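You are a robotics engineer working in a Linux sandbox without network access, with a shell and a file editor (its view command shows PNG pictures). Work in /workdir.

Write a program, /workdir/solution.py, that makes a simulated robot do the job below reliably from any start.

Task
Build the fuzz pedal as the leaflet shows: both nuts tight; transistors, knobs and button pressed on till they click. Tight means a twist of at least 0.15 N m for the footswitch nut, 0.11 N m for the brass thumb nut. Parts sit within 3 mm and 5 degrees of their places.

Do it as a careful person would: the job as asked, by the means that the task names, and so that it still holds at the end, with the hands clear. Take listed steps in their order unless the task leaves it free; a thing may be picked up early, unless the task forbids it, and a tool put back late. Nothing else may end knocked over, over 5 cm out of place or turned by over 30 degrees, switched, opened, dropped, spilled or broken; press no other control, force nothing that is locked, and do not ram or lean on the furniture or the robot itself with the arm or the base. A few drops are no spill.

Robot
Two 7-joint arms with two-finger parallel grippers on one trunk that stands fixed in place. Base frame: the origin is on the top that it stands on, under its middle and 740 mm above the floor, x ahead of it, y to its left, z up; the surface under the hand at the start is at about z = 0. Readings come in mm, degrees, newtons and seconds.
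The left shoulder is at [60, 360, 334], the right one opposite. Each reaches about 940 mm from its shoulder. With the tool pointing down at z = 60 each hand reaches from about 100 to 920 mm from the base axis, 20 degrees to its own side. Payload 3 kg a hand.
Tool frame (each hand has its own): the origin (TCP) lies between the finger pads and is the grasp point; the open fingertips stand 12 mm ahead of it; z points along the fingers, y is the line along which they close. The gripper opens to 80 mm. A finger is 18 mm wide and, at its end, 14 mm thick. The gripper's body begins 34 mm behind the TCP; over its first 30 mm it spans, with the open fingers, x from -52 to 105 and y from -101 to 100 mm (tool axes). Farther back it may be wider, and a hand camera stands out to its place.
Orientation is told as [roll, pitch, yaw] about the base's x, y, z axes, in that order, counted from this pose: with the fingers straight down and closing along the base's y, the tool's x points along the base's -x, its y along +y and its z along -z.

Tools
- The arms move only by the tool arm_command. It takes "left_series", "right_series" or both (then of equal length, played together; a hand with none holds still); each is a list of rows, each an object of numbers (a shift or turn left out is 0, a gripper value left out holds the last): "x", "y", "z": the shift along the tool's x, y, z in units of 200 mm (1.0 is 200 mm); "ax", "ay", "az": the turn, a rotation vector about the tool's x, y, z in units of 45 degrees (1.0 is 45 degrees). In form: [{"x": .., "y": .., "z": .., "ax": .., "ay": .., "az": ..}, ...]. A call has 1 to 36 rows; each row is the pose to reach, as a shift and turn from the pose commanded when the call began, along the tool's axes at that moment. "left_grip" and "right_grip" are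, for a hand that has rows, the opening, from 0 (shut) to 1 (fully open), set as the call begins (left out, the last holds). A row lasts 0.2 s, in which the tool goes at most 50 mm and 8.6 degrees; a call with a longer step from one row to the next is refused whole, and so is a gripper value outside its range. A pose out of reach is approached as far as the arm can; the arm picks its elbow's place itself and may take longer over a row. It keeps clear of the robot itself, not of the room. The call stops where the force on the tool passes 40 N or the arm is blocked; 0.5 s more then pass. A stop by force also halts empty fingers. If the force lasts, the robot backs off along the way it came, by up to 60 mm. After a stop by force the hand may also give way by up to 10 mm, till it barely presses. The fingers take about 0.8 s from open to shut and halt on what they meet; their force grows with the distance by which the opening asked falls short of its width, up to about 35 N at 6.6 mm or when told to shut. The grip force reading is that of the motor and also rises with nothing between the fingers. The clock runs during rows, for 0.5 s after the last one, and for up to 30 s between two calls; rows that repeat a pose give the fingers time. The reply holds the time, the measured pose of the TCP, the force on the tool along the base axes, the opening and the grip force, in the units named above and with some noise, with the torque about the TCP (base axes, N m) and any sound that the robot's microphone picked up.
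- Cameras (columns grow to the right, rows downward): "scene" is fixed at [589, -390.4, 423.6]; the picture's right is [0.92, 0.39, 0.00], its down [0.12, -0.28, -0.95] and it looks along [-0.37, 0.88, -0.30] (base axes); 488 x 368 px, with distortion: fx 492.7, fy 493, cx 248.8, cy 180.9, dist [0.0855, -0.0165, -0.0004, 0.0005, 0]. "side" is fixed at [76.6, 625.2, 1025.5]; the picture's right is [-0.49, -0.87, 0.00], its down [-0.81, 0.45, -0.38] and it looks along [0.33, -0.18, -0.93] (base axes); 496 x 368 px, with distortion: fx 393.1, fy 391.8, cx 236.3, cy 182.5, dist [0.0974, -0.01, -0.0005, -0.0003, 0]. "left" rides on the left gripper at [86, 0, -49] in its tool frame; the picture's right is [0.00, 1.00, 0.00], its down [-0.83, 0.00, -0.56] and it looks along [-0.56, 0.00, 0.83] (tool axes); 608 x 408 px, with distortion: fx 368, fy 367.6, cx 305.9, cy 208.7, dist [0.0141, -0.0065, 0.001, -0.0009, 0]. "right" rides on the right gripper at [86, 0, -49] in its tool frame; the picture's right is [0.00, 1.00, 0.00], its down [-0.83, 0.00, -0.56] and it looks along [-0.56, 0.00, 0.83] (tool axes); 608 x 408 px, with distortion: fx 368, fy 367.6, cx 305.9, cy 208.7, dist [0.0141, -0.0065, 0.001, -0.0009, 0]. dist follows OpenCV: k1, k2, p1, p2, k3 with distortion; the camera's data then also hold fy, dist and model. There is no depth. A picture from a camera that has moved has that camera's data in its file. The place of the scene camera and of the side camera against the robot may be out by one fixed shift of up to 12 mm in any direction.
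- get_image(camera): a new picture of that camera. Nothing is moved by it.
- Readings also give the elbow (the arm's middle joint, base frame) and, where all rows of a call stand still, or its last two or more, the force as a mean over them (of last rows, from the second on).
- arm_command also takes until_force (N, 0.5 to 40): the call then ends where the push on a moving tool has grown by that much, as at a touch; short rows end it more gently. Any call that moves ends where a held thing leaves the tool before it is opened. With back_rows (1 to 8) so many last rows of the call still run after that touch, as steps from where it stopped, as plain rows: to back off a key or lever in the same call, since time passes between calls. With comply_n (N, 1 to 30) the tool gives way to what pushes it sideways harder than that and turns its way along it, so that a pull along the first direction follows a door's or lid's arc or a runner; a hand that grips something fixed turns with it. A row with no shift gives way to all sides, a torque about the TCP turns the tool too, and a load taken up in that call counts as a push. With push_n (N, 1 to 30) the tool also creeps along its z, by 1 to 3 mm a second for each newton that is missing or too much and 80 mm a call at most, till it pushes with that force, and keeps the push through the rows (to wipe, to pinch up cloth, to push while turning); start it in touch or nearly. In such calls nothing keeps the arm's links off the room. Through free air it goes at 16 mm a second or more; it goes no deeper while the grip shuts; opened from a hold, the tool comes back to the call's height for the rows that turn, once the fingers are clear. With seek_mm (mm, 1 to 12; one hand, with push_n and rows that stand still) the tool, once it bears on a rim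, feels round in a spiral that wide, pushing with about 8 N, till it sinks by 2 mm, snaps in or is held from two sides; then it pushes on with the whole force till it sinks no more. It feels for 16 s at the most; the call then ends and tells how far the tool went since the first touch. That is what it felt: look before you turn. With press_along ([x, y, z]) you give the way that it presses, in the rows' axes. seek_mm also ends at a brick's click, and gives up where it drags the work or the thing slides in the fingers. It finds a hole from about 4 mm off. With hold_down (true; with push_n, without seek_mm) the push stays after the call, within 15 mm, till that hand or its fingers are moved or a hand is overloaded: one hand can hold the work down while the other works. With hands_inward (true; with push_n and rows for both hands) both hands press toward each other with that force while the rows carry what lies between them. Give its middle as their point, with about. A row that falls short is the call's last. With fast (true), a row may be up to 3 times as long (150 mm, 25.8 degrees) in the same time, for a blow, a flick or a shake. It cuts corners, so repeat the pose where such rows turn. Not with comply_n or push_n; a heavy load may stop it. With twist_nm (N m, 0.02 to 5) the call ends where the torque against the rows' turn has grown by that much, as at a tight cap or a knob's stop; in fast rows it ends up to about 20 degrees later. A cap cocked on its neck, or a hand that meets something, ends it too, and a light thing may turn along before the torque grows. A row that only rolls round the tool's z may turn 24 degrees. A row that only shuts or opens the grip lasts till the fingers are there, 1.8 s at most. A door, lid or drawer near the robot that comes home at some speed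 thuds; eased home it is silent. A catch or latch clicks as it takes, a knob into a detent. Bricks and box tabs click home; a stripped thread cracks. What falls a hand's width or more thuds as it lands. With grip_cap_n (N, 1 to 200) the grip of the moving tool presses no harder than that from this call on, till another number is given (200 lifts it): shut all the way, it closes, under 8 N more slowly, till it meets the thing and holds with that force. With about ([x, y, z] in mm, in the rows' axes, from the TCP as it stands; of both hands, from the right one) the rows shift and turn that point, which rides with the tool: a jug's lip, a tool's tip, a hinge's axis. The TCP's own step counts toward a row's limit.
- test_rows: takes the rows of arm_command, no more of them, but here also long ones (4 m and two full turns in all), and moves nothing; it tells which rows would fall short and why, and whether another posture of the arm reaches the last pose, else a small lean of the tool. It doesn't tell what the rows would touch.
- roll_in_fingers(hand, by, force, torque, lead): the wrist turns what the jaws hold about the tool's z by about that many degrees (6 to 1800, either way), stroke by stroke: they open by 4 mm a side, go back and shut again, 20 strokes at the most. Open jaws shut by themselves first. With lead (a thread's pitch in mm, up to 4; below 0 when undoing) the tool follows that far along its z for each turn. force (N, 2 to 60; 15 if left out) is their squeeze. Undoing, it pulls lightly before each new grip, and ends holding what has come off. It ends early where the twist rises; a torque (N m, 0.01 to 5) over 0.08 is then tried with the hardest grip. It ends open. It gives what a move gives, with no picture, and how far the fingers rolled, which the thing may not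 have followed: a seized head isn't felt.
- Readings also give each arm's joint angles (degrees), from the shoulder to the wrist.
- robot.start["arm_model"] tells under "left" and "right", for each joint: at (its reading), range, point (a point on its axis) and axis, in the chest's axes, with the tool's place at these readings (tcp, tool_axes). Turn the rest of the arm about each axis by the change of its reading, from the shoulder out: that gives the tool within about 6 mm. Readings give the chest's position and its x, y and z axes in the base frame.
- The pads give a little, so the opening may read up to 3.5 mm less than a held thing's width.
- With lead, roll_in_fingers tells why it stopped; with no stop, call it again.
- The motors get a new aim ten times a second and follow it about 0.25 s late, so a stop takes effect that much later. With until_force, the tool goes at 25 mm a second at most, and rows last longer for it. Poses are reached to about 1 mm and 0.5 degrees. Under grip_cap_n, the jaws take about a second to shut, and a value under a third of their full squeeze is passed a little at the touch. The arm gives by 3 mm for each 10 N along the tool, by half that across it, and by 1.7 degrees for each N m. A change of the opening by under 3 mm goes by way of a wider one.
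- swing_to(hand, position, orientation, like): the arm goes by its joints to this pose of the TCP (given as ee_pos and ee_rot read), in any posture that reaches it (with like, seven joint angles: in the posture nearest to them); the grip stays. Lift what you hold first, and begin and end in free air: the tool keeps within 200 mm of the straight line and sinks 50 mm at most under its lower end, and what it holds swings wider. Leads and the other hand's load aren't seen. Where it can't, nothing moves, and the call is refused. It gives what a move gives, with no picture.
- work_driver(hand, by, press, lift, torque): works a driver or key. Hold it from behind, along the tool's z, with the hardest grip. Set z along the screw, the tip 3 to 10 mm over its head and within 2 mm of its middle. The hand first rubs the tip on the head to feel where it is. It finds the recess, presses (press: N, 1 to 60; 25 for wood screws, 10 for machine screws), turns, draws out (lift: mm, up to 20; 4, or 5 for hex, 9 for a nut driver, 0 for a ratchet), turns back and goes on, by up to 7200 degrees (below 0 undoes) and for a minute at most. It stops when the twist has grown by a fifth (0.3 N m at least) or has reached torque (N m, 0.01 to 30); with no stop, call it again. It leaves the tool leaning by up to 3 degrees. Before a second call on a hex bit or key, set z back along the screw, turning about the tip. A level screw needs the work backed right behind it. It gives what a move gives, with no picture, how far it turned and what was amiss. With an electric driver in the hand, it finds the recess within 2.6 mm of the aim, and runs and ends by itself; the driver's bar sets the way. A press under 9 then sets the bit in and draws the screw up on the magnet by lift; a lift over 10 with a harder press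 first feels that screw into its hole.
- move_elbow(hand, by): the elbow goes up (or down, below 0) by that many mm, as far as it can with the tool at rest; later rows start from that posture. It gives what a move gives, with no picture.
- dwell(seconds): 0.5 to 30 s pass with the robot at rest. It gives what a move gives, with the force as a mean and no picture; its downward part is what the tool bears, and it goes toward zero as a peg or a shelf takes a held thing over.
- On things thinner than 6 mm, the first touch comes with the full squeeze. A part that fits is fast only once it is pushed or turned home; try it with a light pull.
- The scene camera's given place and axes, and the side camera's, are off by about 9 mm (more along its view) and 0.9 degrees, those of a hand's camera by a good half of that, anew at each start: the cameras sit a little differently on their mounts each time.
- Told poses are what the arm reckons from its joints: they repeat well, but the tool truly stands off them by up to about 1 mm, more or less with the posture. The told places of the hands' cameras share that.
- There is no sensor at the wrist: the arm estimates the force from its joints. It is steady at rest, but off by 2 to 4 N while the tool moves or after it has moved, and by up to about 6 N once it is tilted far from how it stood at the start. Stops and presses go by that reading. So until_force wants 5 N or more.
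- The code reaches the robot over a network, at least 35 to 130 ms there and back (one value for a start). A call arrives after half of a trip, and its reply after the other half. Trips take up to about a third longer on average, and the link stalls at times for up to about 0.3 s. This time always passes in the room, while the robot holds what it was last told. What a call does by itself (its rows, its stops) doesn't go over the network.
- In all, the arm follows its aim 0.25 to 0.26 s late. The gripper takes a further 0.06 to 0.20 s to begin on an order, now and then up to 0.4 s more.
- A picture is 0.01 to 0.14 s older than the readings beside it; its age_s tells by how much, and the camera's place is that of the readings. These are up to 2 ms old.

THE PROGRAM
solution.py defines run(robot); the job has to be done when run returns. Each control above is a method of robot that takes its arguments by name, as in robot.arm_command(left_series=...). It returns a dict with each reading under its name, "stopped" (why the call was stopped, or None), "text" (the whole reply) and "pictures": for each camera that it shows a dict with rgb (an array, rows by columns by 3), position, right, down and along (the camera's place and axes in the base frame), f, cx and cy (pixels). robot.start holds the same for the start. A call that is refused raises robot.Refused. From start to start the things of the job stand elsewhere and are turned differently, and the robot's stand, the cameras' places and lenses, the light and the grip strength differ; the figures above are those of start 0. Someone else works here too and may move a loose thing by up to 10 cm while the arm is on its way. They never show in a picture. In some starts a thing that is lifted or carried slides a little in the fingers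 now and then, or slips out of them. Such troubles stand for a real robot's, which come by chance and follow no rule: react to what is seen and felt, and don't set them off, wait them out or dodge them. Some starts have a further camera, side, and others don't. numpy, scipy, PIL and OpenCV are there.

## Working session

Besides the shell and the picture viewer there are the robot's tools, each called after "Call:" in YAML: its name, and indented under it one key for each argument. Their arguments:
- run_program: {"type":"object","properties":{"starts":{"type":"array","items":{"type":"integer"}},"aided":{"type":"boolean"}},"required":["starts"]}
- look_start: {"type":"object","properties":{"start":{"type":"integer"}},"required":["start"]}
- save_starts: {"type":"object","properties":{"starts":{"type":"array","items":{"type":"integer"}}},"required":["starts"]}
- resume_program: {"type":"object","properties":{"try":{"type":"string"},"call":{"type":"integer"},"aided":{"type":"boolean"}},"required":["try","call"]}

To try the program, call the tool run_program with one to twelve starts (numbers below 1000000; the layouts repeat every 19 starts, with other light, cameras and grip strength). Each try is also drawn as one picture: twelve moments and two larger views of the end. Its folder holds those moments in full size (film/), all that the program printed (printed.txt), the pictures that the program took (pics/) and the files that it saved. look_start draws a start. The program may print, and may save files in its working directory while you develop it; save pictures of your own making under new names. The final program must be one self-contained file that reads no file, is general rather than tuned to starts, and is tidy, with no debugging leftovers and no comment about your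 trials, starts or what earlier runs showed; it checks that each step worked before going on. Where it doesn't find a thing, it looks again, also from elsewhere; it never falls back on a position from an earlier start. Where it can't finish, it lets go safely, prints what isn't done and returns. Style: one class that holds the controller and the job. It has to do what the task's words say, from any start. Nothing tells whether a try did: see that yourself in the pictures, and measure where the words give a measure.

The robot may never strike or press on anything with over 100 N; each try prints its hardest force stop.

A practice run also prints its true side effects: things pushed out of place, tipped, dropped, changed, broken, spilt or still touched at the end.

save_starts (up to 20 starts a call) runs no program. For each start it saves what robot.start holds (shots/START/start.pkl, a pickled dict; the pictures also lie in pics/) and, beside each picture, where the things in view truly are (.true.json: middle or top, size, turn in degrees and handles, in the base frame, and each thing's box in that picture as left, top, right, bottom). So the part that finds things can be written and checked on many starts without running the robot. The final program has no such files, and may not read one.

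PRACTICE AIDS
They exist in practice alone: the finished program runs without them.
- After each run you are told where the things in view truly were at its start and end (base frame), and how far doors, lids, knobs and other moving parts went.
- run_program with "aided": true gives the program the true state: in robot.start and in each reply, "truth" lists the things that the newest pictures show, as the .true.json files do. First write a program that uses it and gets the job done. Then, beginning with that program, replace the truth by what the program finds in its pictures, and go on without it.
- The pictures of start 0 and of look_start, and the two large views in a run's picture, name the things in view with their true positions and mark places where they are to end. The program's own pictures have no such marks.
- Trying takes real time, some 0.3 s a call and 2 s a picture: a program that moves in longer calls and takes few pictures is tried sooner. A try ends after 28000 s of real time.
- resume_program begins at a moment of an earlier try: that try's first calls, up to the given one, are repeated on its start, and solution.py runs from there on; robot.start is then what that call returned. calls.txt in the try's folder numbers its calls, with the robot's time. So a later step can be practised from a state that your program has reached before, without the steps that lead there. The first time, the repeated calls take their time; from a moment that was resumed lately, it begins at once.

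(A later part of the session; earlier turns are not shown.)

```bash
cd /workdir && cat src/30_see.py src/60_job.py
```

```text
    # ---------------------------------------------------------------- seeing

    def look(self, arm):
        picture = self.robot.get_image(camera=arm.name)['pictures'][arm.name]
        return self.make_view(arm, picture)

    @staticmethod
    def make_view(arm, picture):
        rgb = cv2.GaussianBlur(np.asarray(picture['rgb'], np.float32), (0, 0), 0.6)
        fingers = [box(0, side * (arm.gap / 2 + 8), 20, 17, -40, 13) for side in BOTH]
        screens = [(fingers, np.eye(4))] + ([(SHAPES[arm.load.kind], arm.load.grip)] if arm.load else [])
        return SimpleNamespace(
            arm=arm, tool=arm.pose, rgb=rgb, screens=screens, load=arm.load, lines=None, tints=None,
            focal=np.array([picture['f'], picture.get('fy', picture['f'])]),
            centre=np.array([picture['cx'], picture['cy']]), bend=picture.get('dist', np.zeros(5)))

    @staticmethod
    def project(view, points, into=None):
        local = carry(inverse(view.tool @ view.arm.camera) if into is None else into, points)
        depth = np.maximum(local[..., 2], 1)
        x, y = local[..., 0] / depth, local[..., 1] / depth
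        square = np.minimum(x * x + y * y, 2)
        k1, k2, p1, p2 = view.bend[:4]
        scale = 1 + square * (k1 + k2 * square) + 2 * (p2 * x + p1 * y)
        return np.stack([(x * scale + p2 * square) * view.focal[0] + view.centre[0],
                         (y * scale + p1 * square) * view.focal[1] + view.centre[1]], -1)

    @staticmethod
    def framed(view, pixels, border=5):
        height, width = np.array(view.rgb.shape[:2]) - 1
        return (np.abs(pixels[..., 0] - width / 2) < width / 2 - border) & (np.abs(pixels[..., 1] - height / 2) < height / 2 - border)

    @staticmethod
    def sample(view, pixels, image=None):
        grid = pixels.reshape(len(pixels), -1, 2).astype(np.float32)
        values = cv2.remap(view.rgb if image is None else image, grid, None, cv2.INTER_LINEAR)
        return values.reshape(*pixels.shape[:-1], -1)

    @staticmethod
    def stroke(start, end, step):
        """Points along a straight edge, each with its direction."""
        span = np.subtract(end, start)
        size = length(span)
        count = int(np.ceil(size / step / (1 + size / 80)))
        return np.r_[start, span / max(size, 1e-6)] + np.r_[span, 0, 0, 0] * ((np.arange(count) + 0.5) / max(count, 1))[:, None]

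    def edges(self, solids, step):
        """Points on the edges of the solids, each with its direction."""
        key, found = (*solids, step), []
        if key not in self.known_edges:
            for form, x, y, a, b, low, high in solids:
                if form == 'box':
                    ring = [(x - a, y - b), (x + a, y - b), (x + a, y + b), (x - a, y + b)]
                    for corner, before in zip(ring, ring[-1:] + ring):
                        found.append(self.stroke((*corner, low), (*corner, high), step))
                        found += [self.stroke((*corner, z), (*before, z), step) for z in {low, high}]
                else:
                    turn = np.linspace(0, 2 * np.pi, max(12, int(2 * np.pi * a / step)), endpoint=False)
                    c, s = np.cos(turn), np.sin(turn)
                    found += [np.c_[x + r * c, y + r * s, z + 0 * c, -s, c, 0 * c] for z, r in {(low, a), (high, b)}]
            self.known_edges[key] = np.vstack(found)
        return self.known_edges[key]

    def flanks(self, solids, eye, step):
        """Points on the sides of the cylinders as they are seen from the eye, each with its direction."""
        found = [np.zeros((0, 6))]
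        for _, x, y, a, b, low, high in (each for each in solids if each[0] == 'cylinder'):
            toward = np.arctan2(eye[1] - y, eye[0] - x)
            aside = np.arccos(a / max(a, np.hypot(eye[0] - x, eye[1] - y)))
            for angle in (toward - aside, toward + aside):
                c, s = np.cos(angle), np.sin(angle)
                found.append(self.stroke((x + a * c, y + a * s, low), (x + b * c, y + b * s, high), step))
        return np.vstack(found)

    @staticmethod
    def hidden(points, eye, solids, grow=-0.1):
        """Which points have one of the solids between them and the eye."""
        rays = eye - points
        rays[np.abs(rays) < 1e-9] = 1e-9
        covered = np.zeros(len(points), bool)
        for form, x, y, a, b, low, high in solids:
            if low == high:
                continue
            if form == 'cylinder':
                a = b = min(a, b)
            one = (np.array([x - a - grow, y - b - grow, low - 0.01]) - points) / rays
            two = (np.array([x + a + grow, y + b + grow, high + grow]) - points) / rays
            enter, leave = np.minimum(one, two), np.maximum(one, two)
            if form == 'cylinder':
                off = points[:, :2] - (x, y)
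                square, mixed = (rays[:, :2] ** 2).sum(1), (off * rays[:, :2]).sum(1)
                root = np.sqrt(np.maximum(mixed ** 2 - square * ((off ** 2).sum(1) - (a + grow) ** 2), 0))
                enter[:, :2], leave[:, :2] = ((-mixed - root) / square)[:, None], ((root - mixed) / square)[:, None]
            covered |= np.maximum(enter.max(1), 0) < np.minimum(leave.min(1), 1)
        return covered

    @staticmethod
    def round_off(points, directions, eye, radius=2.0):
        """The battery's edge points moved onto the outline of its rounded edges, and which ones lie on it."""
        half = np.abs(points).max(0) / (1, 1, 2)
        points = points - (0, 0, half[2])
        core = points.clip(radius - half, half - radius)
        normals = np.cross(directions, eye - core - (0, 0, half[2]))
        normals *= np.sign((normals * (points - core)).sum(1, keepdims=True)) / length(normals)[:, None]
        seen = (normals * (points - core) >= 0).all(1) & ((points == core).sum(1) == 1)
        return core + radius * normals + (0, 0, half[2]), seen

    def in_sight(self, view, points, thing=None):
        """Which points are in the picture and not behind the fingers, their load or a known thing."""
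        eye = (view.tool @ view.arm.camera)[:3, 3]
        seen = self.framed(view, self.project(view, points))
        screens = [(solids, view.tool @ pose) for solids, pose in view.screens[:1 if thing and thing is view.load else 2]]
        screens += [(SHAPES[other.kind], other.pose) for other in self.known(thing)
                    if len(points) and length(other.pose[:3, 3] - points).min() < 160]
        for solids, pose in screens:
            into = inverse(pose)
            seen &= ~self.hidden(carry(into, points), carry(into, eye), solids, 0.3)
        return seen

    def outline(self, view, thing, pose=None, step=1.2):
        """The thing's edge points that show in the picture: in its own frame, as pixels, and their normals."""
        pose = thing.pose if pose is None else pose
        eye = (inverse(pose) @ view.tool @ view.arm.camera)[:3, 3]
        points, directions = np.hsplit(np.vstack([self.edges(SHAPES[thing.kind], step), self.flanks(SHAPES[thing.kind], eye, step)]), 2)
        if thing.kind == 'battery':
            points, seen = self.round_off(points, directions, eye)
        else:
            seen = ~self.hidden(points, eye, SHAPES[thing.kind])
        seen &= self.in_sight(view, carry(pose, points), thing)
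        pixels = self.project(view, carry(pose, points[seen]))
        along = self.project(view, carry(pose, points[seen] + 0.05 * directions[seen])) - pixels
        return points[seen], pixels, along[:, ::-1] * (-1, 1) / (length(along)[:, None] + 1e-9)

    def nearest_edges(self, view, pixels, normals, reach):
        """How far along its normal each pixel is from an edge in the picture, and how clear that edge is."""
        steps = np.arange(-reach - 1, reach + 1.01, 0.5)
        colours = self.sample(view, pixels[:, None] + steps[:, None] * normals[:, None])
        slope = length(colours[:, 2:] - colours[:, :-2])
        contrast = slope / (colours[:, 1:-1].mean(2) + 25)
        peaks = (slope[:, 1:-1] >= slope[:, :-2]) & (slope[:, 1:-1] > slope[:, 2:])
        merit = peaks * np.minimum(contrast[:, 1:-1], 0.3) * np.exp(-1.5 * (steps[2:-2] / reach) ** 2)
        rows, best = np.arange(len(pixels)), merit.argmax(1) + 1
        before, peak, after = slope[rows, best - 1], slope[rows, best], slope[rows, best + 1]
        misses = steps[best + 1] + 0.25 * (before - after) / np.minimum(before - 2 * peak + after, -1e-6)
        return misses, np.clip((contrast[rows, best] - 0.03) / 0.1, 0, 1) * peaks.any(1)

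    def fit(self, things, views, spread, camera_spread=FIXED, reaches=(4, 2.5, 1.5, 1.5), guides=None):
        """Shift the things, and the camera on its mount, till their edges lie on those of the pictures.

        The spreads say how far each may be off along and about its axes. Gives the share of edge
        points that were found, and their number.
        """
        arm = views[0].arm
        stiffness = 2 / (np.r_[np.tile(spread, len(things)), camera_spread] + 1e-4) ** 2
        total = np.zeros(len(stiffness))
        for reach in reaches:
            blocks = []
            for number, thing in enumerate(things):
                for view, guide in zip(views, guides or views):
                    points, pixels, normals = self.outline(view, thing)
                    if len(points) < 4:
                        continue
                    into = inverse(view.tool @ arm.camera) @ thing.pose
                    local = carry(into, points)
                    pull = np.c_[normals, -(normals * local[:, :2]).sum(1) / local[:, 2]] * view.focal[0] / local[:, 2:]
                    rates = np.zeros((len(points), len(total)))
                    own = pull @ into[:3, :3]
                    rates[:, 6 * number:6 * number + 6] = np.c_[own, np.radians(np.cross(points, own))]
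                    rates[:, -6:] = -np.c_[pull, np.radians(np.cross(local, pull))]
                    misses, clear = self.nearest_edges(view, pixels, normals, reach)
                    if guides:
                        misses, clear = ((self.project(view, points, guide) - pixels) * normals).sum(1), clear * 0 + 1
                    blocks.append((rates, misses, clear))
            if not blocks:
                return 0.0, 0
            rates, misses, clear = map(np.concatenate, zip(*blocks))
            change = np.zeros(len(total))
            for _ in range(8):
                weighted = rates.T * (clear / (1 + ((misses - rates @ change) / (reach / 3.5)) ** 2) ** 2)
                change = np.linalg.solve(weighted @ rates + np.diag(stiffness), weighted @ misses - stiffness * total)
            total += change
            for thing, own in zip(things, change.reshape(-1, 6)):
                thing.pose = thing.pose @ nudge(own)
            arm.camera = arm.camera @ nudge(change[-6:])
        return np.mean(np.minimum(2 * clear, 1) * (np.abs(misses - rates @ change) < 0.9)), len(misses)

    @staticmethod
    def line_maps(view):
        """For two tolerances and eight directions, how clearly (0 to 255) an edge with that normal is near each pixel."""
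        if view.lines is None:
            level = cv2.blur(view.rgb.mean(2), (3, 3)) + 25
            across, down = (cv2.Sobel(view.rgb, -1, *order, scale=1 / 8) / level[..., None] for order in ((1, 0), (0, 1)))
            maps = []
            for angle in np.arange(8) * np.pi / 8:
                c, s = float(np.cos(angle)), float(np.sin(angle))
                normal, along = (np.sqrt(cv2.transform(slope * slope, np.ones((1, 3))))
                                 for slope in (across * c + down * s, down * c - across * s))
                merit = np.clip((normal - 1.3 * along - 0.015) * 2550, 0, 255).astype(np.uint8)
                maps.append([cv2.GaussianBlur(cv2.dilate(merit, np.ones((size, size))), (0, 0), 0.5 * size) for size in (3, 6)])
            view.lines = np.swapaxes(maps, 0, 1)
        return view.lines

    def match(self, view, thing, pose, shifts, tolerance):
        """How well the thing's edges fit the picture at each shift from the pose."""
        points, _, normals = self.outline(view, thing, pose, 2.5)
        if len(points) < 8:
            return np.zeros(len(shifts))
        keep = slice(None, None, len(points) // 120 + 1)
        pixels = self.project(view, carry(pose, points[keep]) + shifts[:, None])
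        turn = np.round(np.arctan2(normals[keep, 1], normals[keep, 0]) * 8 / np.pi).astype(int) % 8
        inside = self.framed(view, pixels, 1)
        columns, rows = np.moveaxis(np.round(pixels).astype(int) * inside[..., None], -1, 0)
        return (self.line_maps(view)[tolerance][turn, rows, columns] * inside).mean(1) / 255

    def search(self, view, thing, radius, turns=(0,)):
        """Put the thing where it fits the picture best, within the radius and among the turns."""
        pixel = length((view.tool @ view.arm.camera - thing.pose)[:3, 3]) / view.focal[0]
        tolerance = int(radius > 25 * pixel)
        steps = np.arange(0, radius, (2 * tolerance + 1.5) * pixel)
        steps = np.r_[-steps[:0:-1], steps]
        shifts = np.stack(np.meshgrid(steps, steps, 0), -1).reshape(-1, 3)
        shifts = shifts[length(shifts) <= radius]
        poses = [turned(thing.pose, thing.pose[:3, 3], turn) for turn in turns]
        scores = np.array([self.match(view, thing, pose, shifts, tolerance) for pose in poses])
        turn, shift = np.unravel_index(scores.argmax(), scores.shape)
        thing.pose = frame(*shifts[shift]) @ poses[turn]
        return scores.max()

    # ---------------------------------------------------------------- the job

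    def lower(self, arm, home, force):
        """Go straight down till home or a touch; gives how far short of home it ended, and whether a click came."""
        reply = self.move(arm, frame(z=home[2, 3] - arm.pose[2, 3] - 0.3 * force - 1.5) @ arm.aim, step=2.5, until_force=force)
        self.trace('down', force, offset(home, arm.pose), arm.force)
        return arm.pose[2, 3] - home[2, 3], 'snap' in reply['text'] or 'click' in reply['text']

    def feel_in(self, arm, home, step, forces):
        """Lower the held part into its seat, trying close by where it meets a rim."""
        short = 0.0
        for x, y in PECKS:
            if x or y:
                self.settle(arm, frame(z=short + 2.5) @ home @ frame(x, y))
            for force in forces:
                short, clicked = self.lower(arm, home, force)
                if clicked or short < 2:
                    return short, clicked
        raise RuntimeError(f'the {step.kind} did not go in')

    def lay(self, arm, thing, home, step):
        """Lower the part into its seat, let go, and see that it sits there."""
        if arm.load:
            self.feel_in(arm, home, step, (7,))
            self.release(arm)
        else:
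            self.move(arm, frame(z=HOVER) @ home)
        host, known = self.host(step), thing.pose
        seat = min((step.seat @ frame(yaw=turn) for turn in SYMMETRY.get(thing.kind, ANY_TURN)),
< truncated lines 259-282 >
...eError(f'the {step.kind} did not click')
        return step.seat

    def wind(self, arm, start, nut, angle, twist, step=23.0):
        """Grip the nut, turn it while pressing down a little and let go; gives the angle, and whether the twist ended it."""
        width, first = HOLDS[nut.kind][0][3], arm.aim
        reply = self.roll(arm, angle, 0, 1.5, step, twist_nm=twist)
        done, held = (offset(first, arm.pose)[5] + 40) % 360 - 40, abs(arm.gap - width + 1) < 2.5
        self.trace('stroke', round(angle), done, bool(reply['stopped']), arm.pose[2, 3] - start[2, 3], arm.gap)
        self.roll(arm, -done, width + 6, -3)
        arm.aim = arm.pose
        self.move(arm, start)
        if not held:
            self.doubt(nut, f'the fingers did not close on the {nut.kind}')
        return done, bool(reply['stopped'])

    def doubt(self, nut, reason):
        nut.seat = None
        self.lose(nut)
        raise RuntimeError(reason)

    def play_under(self, arm, start, nut):
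        """Feel for the top of the nut and of the cover beside it.

        Gives how far the nut still stands over the cover, and the pose, just clear of the cover, to turn it from.
        """
        bore, levels, over = SHAPES[nut.kind][1][3], [], frame(z=17) @ start
        for opening in (2 * bore + 2, HOLDS[nut.kind][0][3] + 6):
            self.move(arm, over)
            self.move(arm, opening=opening)
            self.move(arm, frame(z=-10) @ start, step=1.5, until_force=8)
            levels.append(arm.pose[2, 3])
        play, start = levels[0] - levels[1] - NUT_HEIGHT[nut.kind], frame(z=levels[1] + 3.5 - start[2, 3]) @ start
        self.move(arm, start)
        self.trace('play', play, np.array(levels) - over[2, 3] + 17)
        if play < -3:
            self.doubt(nut, f'the {nut.kind} is not on its thread')
        return play, start

    def turn_of(self, view, cover, axis):
        """By how much the cover has turned about an upright axis, told from what is yellow in the picture."""
        steps = np.arange(-300, 300, 4.0)
        table = np.stack(np.meshgrid(steps + axis[0], steps + axis[1], 0), -1).reshape(-1, 3)
        rgb, seen = self.colours(view, table)
        seen &= self.framed(view, self.project(view, table) * (1, 1.25))
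        yellow = np.log((rgb[seen, 1] + 4) / (rgb[seen, 2] + 4))
        points = np.vstack([(view.tool @ view.arm.camera)[:3, 3], table[seen]])

        def likeness(turn):
            local = carry(inverse(turned(cover.pose, axis, turn)), points)
            return np.corrcoef(self.hidden(local[1:], local[0], SHAPES['cover']), yellow)[0, 1]

        best = max(range(-180, 180, 6), key=likeness)
        best = max(range(best - 5, best + 6), key=likeness)
        self.trace('turn', best, likeness(best))
        if not likeness(best) > 0.55:
            self.lose(cover)
            raise RuntimeError('the cover is not where it was')
        return best

    def screw(self, arm, nut, home, step):
        """Run the nut down in long strokes, then tighten it in short, slow ones with the whole strength of the grip.

        The twist is read too roughly to go by alone. So the short strokes go on well past the seat, unless the
        twist rises far over that of a tight nut or the pedal, which is pressed on the table, turns along.
        """
        host, tight, fresh = self.host(step), TIGHT[step.kind], bool(arm.load)
        back, forth = self.roll_room(arm, arm.q, home)
        start, angle = frame(z=3) @ home @ frame(yaw=back), (250 - forth) * fresh
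        if fresh:
            self.feel_in(arm, frame(z=THREAD_LENGTH) @ home, step, (9,))
        nut.pose, nut.seat, arm.load = host.pose @ step.seat, host.seat @ step.seat, None
        if fresh:
            self.wind(arm, start, nut, forth, tight + 0.1)
        for _ in range(5):
            while angle > 20:
                angle -= max(self.wind(arm, start, nut, min(angle, forth - back), tight + 0.1)[0], 30)
            play, start = self.play_under(arm, start, nut)
            angle = 360 * (play - 0.7) / THREAD_PITCH
            if play < 1.1:
                break
        else:
            raise RuntimeError(f'the {step.kind} does not run down its thread')
        first, stops = self.turn_of(self.look(arm), host, start[:3, 3]), 0
        for number in range(TIGHTENING_STROKES + int(18 * play / THREAD_PITCH)):
            stops += self.wind(arm, start @ frame(yaw=number % 3 * 10), nut, 20, tight + TWIST_ERROR, 2.5)[1]
            turn = self.turn_of(self.look(arm), host, start[:3, 3])
            if first - turn > 15 or stops > 2:
                break
        self.trace('tightened', number, first, turn, stops)
        self.put(host, turned(host.pose, start[:3, 3], turn * (abs(turn) > 6)))
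        if self.play_under(arm, start, nut)[0] > 0.7:
            raise RuntimeError(f'the {step.kind} is not all the way down')
        self.move(arm, above(arm.aim, HOVER))
        return step.seat

    def seat_stances(self, arm, step):
        """The stances in which the arm can bring its load, or else its open fingers, to the step's seat."""
        seats = [self.host(step).pose @ step.seat]
        if arm.load:
            return self.placings(arm, seats)
        others = [thing for thing in self.known() if thing.kind != step.kind or thing.seat is not None]
        return self.stances(arm, self.holds(step.kind, seats, self.grips(step.kind)[:1], 6, others))

    def approach(self, arm, step):
        """Bring the hand just over the step's seat; gives the tool pose with the part home."""
        host, grip, stances = self.host(step), self.grips(step.kind)[0], self.seat_stances(arm, step)
        if not stances:
            raise RuntimeError(f'the hand cannot get at the seat of the {step.kind}')
        if step.way == 'screw':
            stances = sorted(stances[:8], key=lambda each: each.cost - np.ptp(self.roll_room(arm, each.posture, each.tool)) / 40)
        seat = inverse(host.pose) @ stances[0].place

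        def home():
            return host.pose @ seat @ (inverse(arm.load.grip) if arm.load else grip.pose)

        self.reach(arm, self.vantage(arm, stances[0].posture, host))
        views = [self.look(arm)]
        self.locate(host, views, 12)
        if arm.load:
            self.check_grip(arm, views[-1])
        self.move(arm, frame(z=HOVER) @ home(), frame(z=step.entry + 6) @ home(), opening=None if arm.load else grip.width + 6)
        views.append(self.look(arm))
        self.locate(host, views)
        if arm.load:
            self.check_grip(arm, views[-1])
        self.settle(arm, frame(z=step.entry + 3) @ home())
        self.trace('over', offset(home(), arm.pose))
        return home()

    def host(self, step):
        return next(thing for thing in self.things if thing.kind == step.host)

    def effort(self, place):
        """The cost of the hardest step on a base at this place."""
        if not self.fittings:
            built = [SimpleNamespace(kind='base', pose=np.eye(4))]
            for step in STEPS:
                seat = next(thing.pose for thing in built if thing.kind == step.host) @ step.seat
                self.fittings.append([hold.tool for hold in self.holds(step.kind, [seat], self.grips(step.kind), 5, built)])
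                built.append(SimpleNamespace(kind=step.kind, pose=seat))
        hardest = 0.0
        for step, tools in zip(STEPS, self.fittings):
            costs, wanted = [99.0], 10 if step.way == 'screw' else 1
            for arm in self.arms[::-1]:
                if min(costs) > max(hardest, 4) and hardest < 99:
                    costs += [cost for cost, _, _ in self.options(arm, place @ np.array(tools), HOVER, 15)[wanted - 1:wanted]]
            hardest = max(hardest, min(costs))
        return hardest

    def lay_out(self):
        """Give the bare base a place where the arms can work on it and the pedal will be in no part's way."""
        base, loose = self.things[0], self.loose()
        takes = [self.takes(thing, [other for other in self.known(base) if not among(other, loose)]) for thing in loose]

        def pedal(place):
            return [SimpleNamespace(kind='cover', pose=place @ frame(z=z)) for z in (0, 22)]

        def hindered(things):
            return [thing for thing, ways in zip(loose, takes) if ways and not any(
                self.hand_gap([take.tool], take.grip.width + 10, things)[0] > 2 for take in ways)]

        def trouble(place):
            lost = sum(among(thing, stuck) for thing in hindered([SimpleNamespace(kind='base', pose=place)]))
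            return max(self.effort(place), 4) + 2 * len(hindered(pedal(place))) + 30 * lost + 2.5 * (place is not base.pose)

        def clear(thing):
            return self.relocate(thing, lambda: self.free_places(thing, place[:3, 3], 200))

        stuck, places, self.reserved = hindered([base]), [base.pose], []
        if trouble(base.pose) > 6.5:
            large = [thing for thing in self.known(base) if thing.kind in LARGE or thing.kind not in HOLDS]
            for things in (self.known(base), large):
                free = islice(self.free_places(base, base.pose[:3, 3], 0, heading(base.pose), things), 80)
                places += islice((place for place in free if self.effort(place) < 12), 6)
        for place in sorted(places, key=trouble)[:6]:
            self.reserved, staying = pedal(place), place is base.pose
            blocking = hindered(self.reserved) + [thing for thing in loose if not staying and self.apart(thing, self.reserved[0]) < 12]
            if (all(clear(thing) for thing in loose if among(thing, blocking) and not among(thing, stuck))
                    and (staying or self.relocate(base, lambda: [place]))):
                for thing in stuck:
                    clear(thing)
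                break
        self.reserved = []

    def gather(self):
        """Bring parts out of tight corners, to which the pedal could bar the way if it turns along with a nut."""
        for thing in self.loose():
            if not self.takes(thing, self.known(thing), self.grips(thing.kind)):
                self.relocate(thing, lambda: self.free_places(thing, self.things[0].pose[:3, 3], 190))

    def fetch(self, step):
        """Take a loose part for the step in a grip that allows to fit it; gives the arm."""
        loose = [thing for thing in self.things if thing.kind == step.kind and thing.seat is None]
        seat = self.host(step).pose @ step.seat

        def suits(place):
            return self.plan(thing, [seat], start=place)

        def places():
            return self.free_places(thing, seat[:3, 3], yaw=heading(seat))

        for _ in range(3):
            plans = [plan for plan in (self.plan(thing, [seat]) for thing in loose) if plan]
            if plans:
                plan = min(plans, key=lambda plan: plan.cost)
                self.pick(plan)
                return plan.take.arm
            for thing in sorted(loose, key=lambda thing: not self.takes(thing, self.known(thing))):
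                if self.relocate(thing, lambda: filter(suits, places())) or self.relocate(thing, places):
                    break
            else:
                break
        raise RuntimeError(f'the {step.kind} is out of reach')

    def waiting(self, step):
        """A part that already stands on the step's seat, if there is one."""
        for thing in self.known():
            errors = np.abs([offset(self.host(step).pose @ step.seat @ frame(yaw=turn), thing.pose)
                             for turn in SYMMETRY.get(step.kind, ANY_TURN)])
            if thing.kind == step.kind and (errors < (3.5, 3.5, 9, 8, 8, 8)).all(1).any():
                return thing
        return None

    def do_step(self, step):
        """Fit the step's part; one that was dropped on its seat is left there at the first go, and a nut always."""
        self.find_missing()
        for thing in self.loose():
            self.set_right(thing)
        thing = self.waiting(step)
        if thing and (step.way == 'screw' or step is not self.resumed):
            self.resumed = step
            arm = min(self.arms, key=lambda arm: min([99] + [stance.cost for stance in self.seat_stances(arm, step)]) + 9 * (not arm.calibrated))
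        else:
            if step is STEPS[0]:
                self.lay_out()
            if step.way == 'screw':
                self.gather()
            arm = self.fetch(step)
            thing = arm.load
        host, home = self.host(step), self.approach(arm, step)
        thing.misfits += step.way != 'lay'
        thing.seat = host.seat @ getattr(self, step.way)(arm, thing, home, step)
        self.put(host, host.pose)

    def put_back(self, arm):
        """Put the load where it came from; failing that at a free place, and in the end straight down."""
        thing = arm.load
        thing.returns += 1
        if thing.returns == 1:
            self.set_down(arm, [thing.origin])
        elif thing.returns < 4:
            self.set_down(arm, self.resting_places(thing, arm.pose[:3, 3], attitude(thing.origin)))
        else:
            self.move(arm, frame(z=-self.lowest(arm, arm.pose) - 3) @ arm.aim, step=2.5, until_force=7)
            self.release(arm)
            self.lose(thing)

    def recover(self):
        """Draw the hands up out of the work and put back what they hold."""
        for arm in self.arms:
            rise = TRAVEL_FLOOR + 4 - self.lowest(arm, arm.pose)
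            if rise > 7:
                if not arm.load:
                    self.move(arm, opening=arm.gap + 6)
                self.move(arm, above(arm.aim, rise))
            if arm.load:
                self.put_back(arm)

    def persist(self, action, *arguments):
        """Do something, starting afresh after each setback; gives the last setback if it never worked."""
        setbacks = []
        while len(setbacks) < ATTEMPTS and setbacks[-REPEATS:] != setbacks[-1:] * REPEATS or not setbacks:
            self.whim = min(len(setbacks), 3)
            try:
                if setbacks:
                    self.recover()
                action(*arguments)
                return None
            except (RuntimeError, self.robot.Refused) as setback:
                self.trace('SETBACK', setback)
                setbacks.append(str(setback))
        return setbacks[-1]

    def park(self):
        for arm in sorted(self.arms, key=lambda arm: arm.pose[2, 3]):
            self.reach(arm, arm.parked)

    def build(self):
        trouble = self.persist(self.find_all)
        while self.todo and not trouble:
            self.trace('==== STEP', self.todo[0].kind)
            for arm in self.arms:
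                arm.refused.clear()
            trouble = self.persist(self.do_step, self.todo[0])
            if not trouble:
                self.todo.pop(0)
        if trouble:
            print(f'Not done: {", ".join(step.kind for step in self.todo)} ({trouble}).')
            self.persist(self.recover)
        self.persist(self.park)
```

```bash
cd /workdir && cat dev/off.py dev/dev0.py dev/t14.py dev/t28.py dev/show.py dev/ed.py; ls runs | tail -14
```

```text
import pickle,glob,sys,time,json
exec(''.join(open(f).read() for f in sorted(glob.glob('/workdir/src/*.py'))))
exec(open('/workdir/dev/truth.py').read())
np.set_printoptions(suppress=True, precision=2, linewidth=200)
KIND={'pedal base':'base','pedal battery':'battery','fuzz circuit board':'board','spacer':'spacer','footswitch':'footswitch','pedal cover':'cover','transistor':'transistor','pedal knob':'knob','footswitch nut':'footswitch nut','brass thumb nut':'thumb nut','footswitch button':'button'}
def builder(start):
    class R: Refused=KeyError
    R.start=pickle.load(open(f'/workdir/shots/{start%19}/start.pkl','rb'))
    return PedalBuilder(R)
def overlay(b,view,things,zoom=2,crop=None):
    im=cv2.resize(np.clip(view.raw if hasattr(view,'raw') else view.rgb,0,255).astype(np.uint8)[...,::-1].copy(),None,fx=zoom,fy=zoom,interpolation=cv2.INTER_CUBIC)
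    allp=[]
    for t in things:
        P,uv,n=b.outline(view,t)
        if len(P)<2: continue
        d,w=b.nearest_edges(view,uv,n,1.5); allp.append(uv)
        for p,a,c in zip((uv+.5)*zoom-.5,d,w): cv2.circle(im,(int(round(p[0])),int(round(p[1]))),1 if zoom>1.5 else 0,(255,0,255) if c>.3 and abs(a)<.9 else (255,255,0),-1)
    if crop:
        c=(np.vstack(allp).min(0)+np.vstack(allp).max(0))/2*zoom if allp else (300*zoom,200*zoom)
        im=cv2.getRectSubPix(im,crop,(float(int(c[0]))+.5,float(int(c[1]))+.5))
    return im
def sheet(T,cols,out='/workdir/pics/s.png'):
    T=list(T)
    while len(T)%cols: T.append(T[0]*0)
    cv2.imwrite(out,np.vstack([np.hstack(T[r:r+cols]) for r in range(0,len(T),cols)]))
def shot(b,run,i):
    d=pickle.load(open(glob.glob(f'/workdir/runs/{run}*/shot_{i:03d}.pkl')[0],'rb'))
    arm=b.arms[d['arm']=='right']; arm.pose=d['pose']; arm.gap=d['gap']; arm.camera=d['camera']
    b.things=[SimpleNamespace(**t) for t in d['things']]; arm.load=None
    for t,l in zip(b.things,d['load']):
        if l: arm.load=t; t.pose=arm.pose@t.grip
    v=b.make_view(arm,d['pic']); v.raw=d['pic']['rgb']; v.truth=d['truth']; return v
def world(start):
    b=builder(start); T=truth(start); s=start%19; b.things=[]
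    for d in sorted(glob.glob('/workdir/runs/02[78]_start*/survey.pkl')):
        if int(d.split('start')[1].split('/')[0])%19==s:
            T=T+[t for t in pickle.load(open(d,'rb'))['truth'] if not any(u['name']==t['name'] and length(np.subtract(u['centre'],t['centre']))<8 for u in T)]
    b.wall={2:648,17:648,0:848,18:848}.get(s,548)
    for t in T:
        if t['name']=='pedal leaflet': b.leaflet=frame(*t['centre'][:2],0,t['yaw']+90)@frame(-96.5)
        if t['name'] in KIND: b.things.append(SimpleNamespace(kind=KIND[t['name']],pose=frame(t['centre'][0],t['centre'][1],0,t['yaw']+90),seat=None,near=None,misfits=0))
    b.things.sort(key=lambda t:t.kind!='base'); b.things[0].seat=np.eye(4)
    b.things+=[SimpleNamespace(kind=k,pose=frame(x,b.wall-684),seat=None) for k,x in zip(STRANGERS,(235,300,365,436))]
    if s==0: b.leaflet=frame(513,568,0,1)
    if s==2: b.leaflet=frame(525,270.5,0,0)
    for a in b.arms: a.calibrated=True
    return b
SEATS=[('battery',30,0,6),('board',27.5,0,26),('transistor',10,13.5,27.65),('transistor',10,-13.5,27.65),('spacer',-14,0,27.65),('spacer',70,0,27.65),('footswitch',-62,0,18),('cover',0,0,6),('thumb nut',70,0,49),('footswitch nut',-62,0,49),('knob',38,14.5,50),('knob',38,-14.5,50),('button',-62,0,60)]
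def survey_data(start):
    d=glob.glob(f'/workdir/runs/*_start{start}/survey.pkl')[-1][:-11]; S=pickle.load(open(d+'/survey.pkl','rb'))
    class R: Refused=KeyError
    R.start=pickle.load(open(d+'/start.pkl','rb')); b=PedalBuilder(R); b.wall,b.leaflet=S['wall'],S['leaflet']; views=[]
    b.cams0=[a.camera for a in b.arms]
    for f in sorted(glob.glob(d+'/shot_*.pkl'))[:S['n']]:
        s=pickle.load(open(f,'rb')); arm=b.arms[s['arm']=='right']; arm.pose=s['pose']; arm.gap=s['gap']
        v=b.make_view(arm,s['pic']); v.raw=s['pic']['rgb']; views.append(v)
    for a,c,k in zip(b.arms,S['cams'],S['cal']): a.camera,a.calibrated=c,k
    K={**KIND,'control knob':'guitar knob','switch tip':'guitar switch tip'}
    b.true=[SimpleNamespace(kind=K[t['name']],pose=frame(*t['centre'][:2],0,t['yaw']+90)) for t in S['truth'] if t['name'] in K]
    b.all_true=S['truth']
    return b,views


import pickle,time
np.set_printoptions(suppress=True, precision=2, linewidth=200)
KIND={'pedal base':'base','pedal battery':'battery','fuzz circuit board':'board','spacer':'spacer','footswitch':'footswitch','pedal cover':'cover','transistor':'transistor','pedal knob':'knob','footswitch nut':'footswitch nut','brass thumb nut':'thumb nut','footswitch button':'button'}
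def fmt(w):
    if isinstance(w,(float,np.floating)): return f'{w:.2f}'
    if isinstance(w,SimpleNamespace): return getattr(w,'name',getattr(w,'kind','?'))
    return str(w)
class Dev(PedalBuilder):
    n=0; calls=0; now=0; reply={}
    def trace(self,*words):
        if words[0]=='swing':
            arm,end,there=words[1:]
            if there and np.abs(arm.q-end).max()<0.06: return
            words=('swing ended elsewhere',arm.name,np.degrees(end).round(),np.degrees(arm.q).round())
        with open('trace.txt','a') as f: print(f'[{self.now:.0f}s #{self.calls} p{self.n-1}]',*map(fmt,words),file=f)
    def log(self,*words):
        self.trace('LOG',*words)
    def call(self,control,**a):
        r=super().call(control,**a); self.calls+=1; self.now=r.get('t',0); self.reply=r
        if r['stopped'] and not ('changed by as much' in r['stopped'] or 'twist_nm' in a) or 'leant' in r['text'] or 'heard' in r['text'].lower() or 'click' in r['text'].lower() or 'thud' in r['text'].lower() or 'push_n' in a or control not in('arm_command','swing_to','dwell'):
            self.trace('  >',control,{k:v for k,v in a.items() if 'series' not in k},r['stopped'] and ('TOUCH' if 'changed by as much' in r['stopped'] else r['stopped']),'|',' / '.join(l for l in r['text'].split('\n') if not l.startswith(('left_','right_','chest','t:','stopped in','left joints','right joints'))))
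        return r
    def look(self,arm):
        r=self.robot.get_image(camera=arm.name); pic=r['pictures'][arm.name]; self.calls+=1; self.truth=r.get('truth')
        for t in self.truth or []:
            if arm.load and KIND.get(t['name'])==arm.load.kind and length(t['centre']-arm.pose[:3,3])<45:
                mid=carry(arm.pose@arm.load.grip,np.array([0,0,t['size'][2]/2-.3])); d=(t['centre']-mid)@arm.pose[:3,:3]
                self.trace('    true in hand',d.round(1),'tilt',t['tilt'],'yaw',round((t['yaw']+90-heading(arm.pose@arm.load.grip)+180)%360-180))
        d=dict(pic=pic,arm=arm.name,pose=arm.pose,gap=arm.gap,camera=arm.camera,truth=self.truth,things=[dict(vars(t)) for t in self.things],load=[t is arm.load for t in self.things])
        pickle.dump(d,open(f'shot_{self.n:03d}.pkl','wb')); self.n+=1
        return self.make_view(arm,pic)
    def save(self,name):
        pickle.dump(dict(things=self.things,wall=self.wall,leaflet=self.leaflet,arms=[(a.camera,a.calibrated,a.load,a.aim) for a in self.arms]),open(f'state_{name}.pkl','wb')); self.trace('saved',name)
    def restore(self,f):
        d=pickle.load(open(f,'rb')); self.things=d['things']; [vars(t).setdefault('misfits',0) for t in self.things]; self.wall=d['wall']; self.leaflet=d['leaflet']
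        for a,s in zip(self.arms,d['arms']): a.camera,a.calibrated,a.load,a.aim=s
    def tell(self,kind):
        for t in self.reply.get('truth') or self.truth or []:
            if KIND.get(t['name'])==kind: print('    truth',kind,t['centre'],t['yaw']+90,t['tilt'],t['foot_top_z'])
    def from_shot(self,f):
        d=pickle.load(open(f,'rb')); self.things=[SimpleNamespace(**t) for t in d['things']]
        arm=self.arms[d['arm']=='right']; arm.camera=d['camera']; arm.calibrated=True
        for t,l in zip(self.things,d['load']):
            if l: arm.load=t
    def do_step(self,step):
        super().do_step(step); thing=[t for t in self.things if t.kind==step.kind and t.seat is not None and length((self.host(step).pose@step.seat-t.pose)[:3,3])<5][0]
        for t in self.truth or []:
            if step.way=='lay' and KIND.get(t['name'])==thing.kind and length(t['centre'][:2]-thing.pose[:2,3])<12: self.trace('    true seat',thing.kind,(t['centre'][:2]-thing.pose[:2,3]).round(1),'foot',t['foot_top_z'][0],'want',thing.pose[2,3],'tilt',t['tilt'])
        self.save(f'{self.calls}')
    def turn_of(self,*a):
        r=super().turn_of(*a); T={t['name']:t['yaw'] for t in self.truth or []}
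        self.trace('    along',r,'true',T.get('pedal cover'),T.get('brass thumb nut' if self.todo[0].kind=='thumb nut' else 'footswitch nut')); return r
def resumed(robot,run,shot=None,state=None):
    d=f'/workdir/runs/{run}/'; import glob; st=pickle.load(open(glob.glob('/workdir/runs/*_'+run.split('_')[1]+'/start.pkl')[0],'rb')); now=robot.start
    class R:
        Refused=robot.Refused; start={**st,**{k:v for k,v in now.items() if k.startswith(('left_','right_'))}}
        def __getattr__(s,n): return getattr(robot,n)
    pics=st['pictures']; b0=type('R0',(),{'start':st,'Refused':robot.Refused}); cams=[a.camera for a in Dev(b0).arms]
    b=Dev(R())
    for a,c in zip(b.arms,cams): a.camera=c
    if state: b.restore(d+f'state_{state}.pkl')
    if shot is not None: b.from_shot(d+f'shot_{shot:03d}.pkl')
    b.todo=STEPS[sum(t.seat is not None for t in b.things)-1:]
    for a in b.arms: a.aim=a.pose
    return b
def brief(r): return ' / '.join(l for l in r['text'].split('\n') if not l.startswith(('left_','right_','chest','t:','left joints','right joints')))
def rows_to(arm,pose,n=1): return {arm.name+'_series':[dict(zip(('x','y','z','ax','ay','az'),(offset(arm.aim,pose)*(i+1)/n/np.repeat([200,45],3)).tolist())) for i in range(n)]}
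def go_on(b,last=99):
    while b.todo and len(STEPS)-len(b.todo)<=last:
        b.trace('==== STEP',b.todo[0].kind)
        for a in b.arms: a.refused.clear()
        tr=b.persist(b.do_step,b.todo[0])
        if tr: print('FAILED',tr); break
        b.todo.pop(0)
    print('setbacks',open('trace.txt').read().count('SETBACK'))
def auto(robot,prefix):
    import glob
    best=None
    for f in glob.glob(f'/workdir/runs/{prefix}*/state_*.pkl'):
        d=pickle.load(open(f,'rb')); e=sum(length(a[3][:3,3]-robot.start[h+'_ee_pos']) for a,h in zip(d['arms'],HANDS))
        if not best or e<best[0]: best=(e,f)
    run,st=best[1].split('/')[-2:]; print(run,st,round(best[0],1))
    return resumed(robot,run,state=st[6:-4])
exec(open('/workdir/dev/off.py').read())
ALL=[k for k,*_ in SEATS]+['base']+['guitar knob']*3+['guitar switch tip']
for s in map(int,sys.argv[1:]):
    b,views=survey_data(s); views=views[2:]; spots=b.table_spots(); t0=time.time()
    b.things=[SimpleNamespace(kind=k,pose=None,seat=None,near=None) for k in ALL]
    b.detect(b.things,views,spots); out=[]
    for k in b.things:
        if k.pose is not None: k.score=max(c.score for c in b.candidates if c.kind==k.kind and length(c.pose[:3,3]-k.pose[:3,3])<.01)
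    for t in b.true:
        near=[k for k in b.things if k.pose is not None and length(k.pose[:2,3]-t.pose[:2,3])<10]
        riv=max([(k.score,k.kind) for k in b.candidates if k.kind!=t.kind and length(k.pose[:2,3]-t.pose[:2,3])<10],default=(0,''))
        if not near or near[0].kind!=t.kind: out.append(f'!!MISS {t.kind} {t.pose[:2,3]} {[(k.kind,k.score) for k in near]}'); continue
        k=near[0]; o=offset(t.pose,k.pose); m=360/len(SYMMETRY.get(k.kind,[0]*9999)); a=(o[5]+m/2)%m-m/2
        out.append(f"{t.kind[:2]+t.kind[-1]} {k.score*100:.0f}"+(f'!({riv[1]} {riv[0]*100:.0f})' if riv[0]>k.score-.15 else '')+(f'!{o[:2]} {a:.0f}' if length(o[:2])>3 or abs(a)>4 else ''))
    F=sorted([k for k in b.candidates if all(length(k.pose[:2,3]-t.pose[:2,3])>=10 for t in b.true) and not b.overlaps(k)],key=lambda k:-k.score)
    print('start',s,f'{time.time()-t0:.0f}s',*out,'\n    false',[(k.kind,k.pose[:2,3].round().tolist(),round(float(k.score),2)) for k in F[:2]],flush=True)
exec(open('/workdir/dev/off.py').read())
def load(run,state):
    d=glob.glob(f'/workdir/runs/{run}*')[0]
    class R: Refused=KeyError
    R.start=pickle.load(open(d+'/start.pkl','rb')); b=PedalBuilder(R); S=pickle.load(open(f'{d}/state_{state}.pkl','rb'))
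    b.things,b.wall,b.leaflet=S['things'],S['wall'],S['leaflet']
    for a,s in zip(b.arms,S['arms']): a.camera,a.calibrated,a.load,a.aim=s; a.q=a.parked
    b.todo=STEPS[sum(t.seat is not None for t in b.things)-1:]
    return b
if __name__=='__main__' and len(sys.argv)>2:
  b=load(*sys.argv[1:3])
  for t in b.things: print(t.kind,None if t.pose is None else (t.pose[:3,3].round(),round(heading(t.pose)),upright(t.pose)),t.seat is not None)
  th=[t for t in b.things if t.kind=='transistor' and t.seat is None][0]
  for g in b.tumbling_grips('transistor'):
    tool=th.pose@g.pose; print('tool',tool[:3,3],tool[:3,2],'righted',g.righted.pose[:3,3],g.righted.pose[:3,2])
    print([(o.kind,b.hand_gap([tool],g.width+10,[o])[0].round(1)) for o in b.known(th) if b.hand_gap([tool],g.width+10,[o])[0]<5], b.tool_gap(tool[None]))
    for a in b.arms: print(a.name,[(round(c,1),np.degrees(p).round()) for c,_,p in b.options(a,[tool],HOVER)])
exec(open('/workdir/dev/off.py').read())
# show.py run cols zoom overlay ids...
run=sys.argv[1]; b=builder(int(glob.glob(f'/workdir/runs/{run}*')[0].split('start')[1])); T=[]
ids=[]
for a in sys.argv[5:]: ids+=list(range(int(a.split('-')[0]),int(a.split('-')[-1])+1))
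for i in ids:
    v=shot(b,run,i); im=overlay(b,v,[t for t in b.things if t.pose is not None] if sys.argv[4]=="1" else [],float(sys.argv[3])); cv2.putText(im,str(i),(3,14),0,0.5,(0,255,255)); T.append(im)
sheet(T,int(sys.argv[2]))
def sub(f,a,b,n=1):
    f={'H':'00_head','I':'10_init','A':'20_arm','S':'30_see','F':'40_find','G':'50_handle','J':'60_job'}.get(f,f); f=f if '/' in f else f'/workdir/src/{f}.py'
    s=open(f).read(); assert s.count(a)>=1,(f,a); open(f,'w').write(s.replace(a,b) if n==0 else s.replace(a,b,n))
def between(f,a,b,new):
    f={'H':'00_head','I':'10_init','A':'20_arm','S':'30_see','F':'40_find','G':'50_handle','J':'60_job'}.get(f,f); f=f if '/' in f else f'/workdir/src/{f}.py'
    s=open(f).read(); i=s.index(a); j=s.index(b,i) if b else len(s); open(f,'w').write(s[:i]+new+s[j:])
061_start136
062_start136
063_start152
063_start158
063_start161
063_start162
063_start163
063_start164
063_start165
063_start166
063_start167
063_start168
063_start169
063_start170
```

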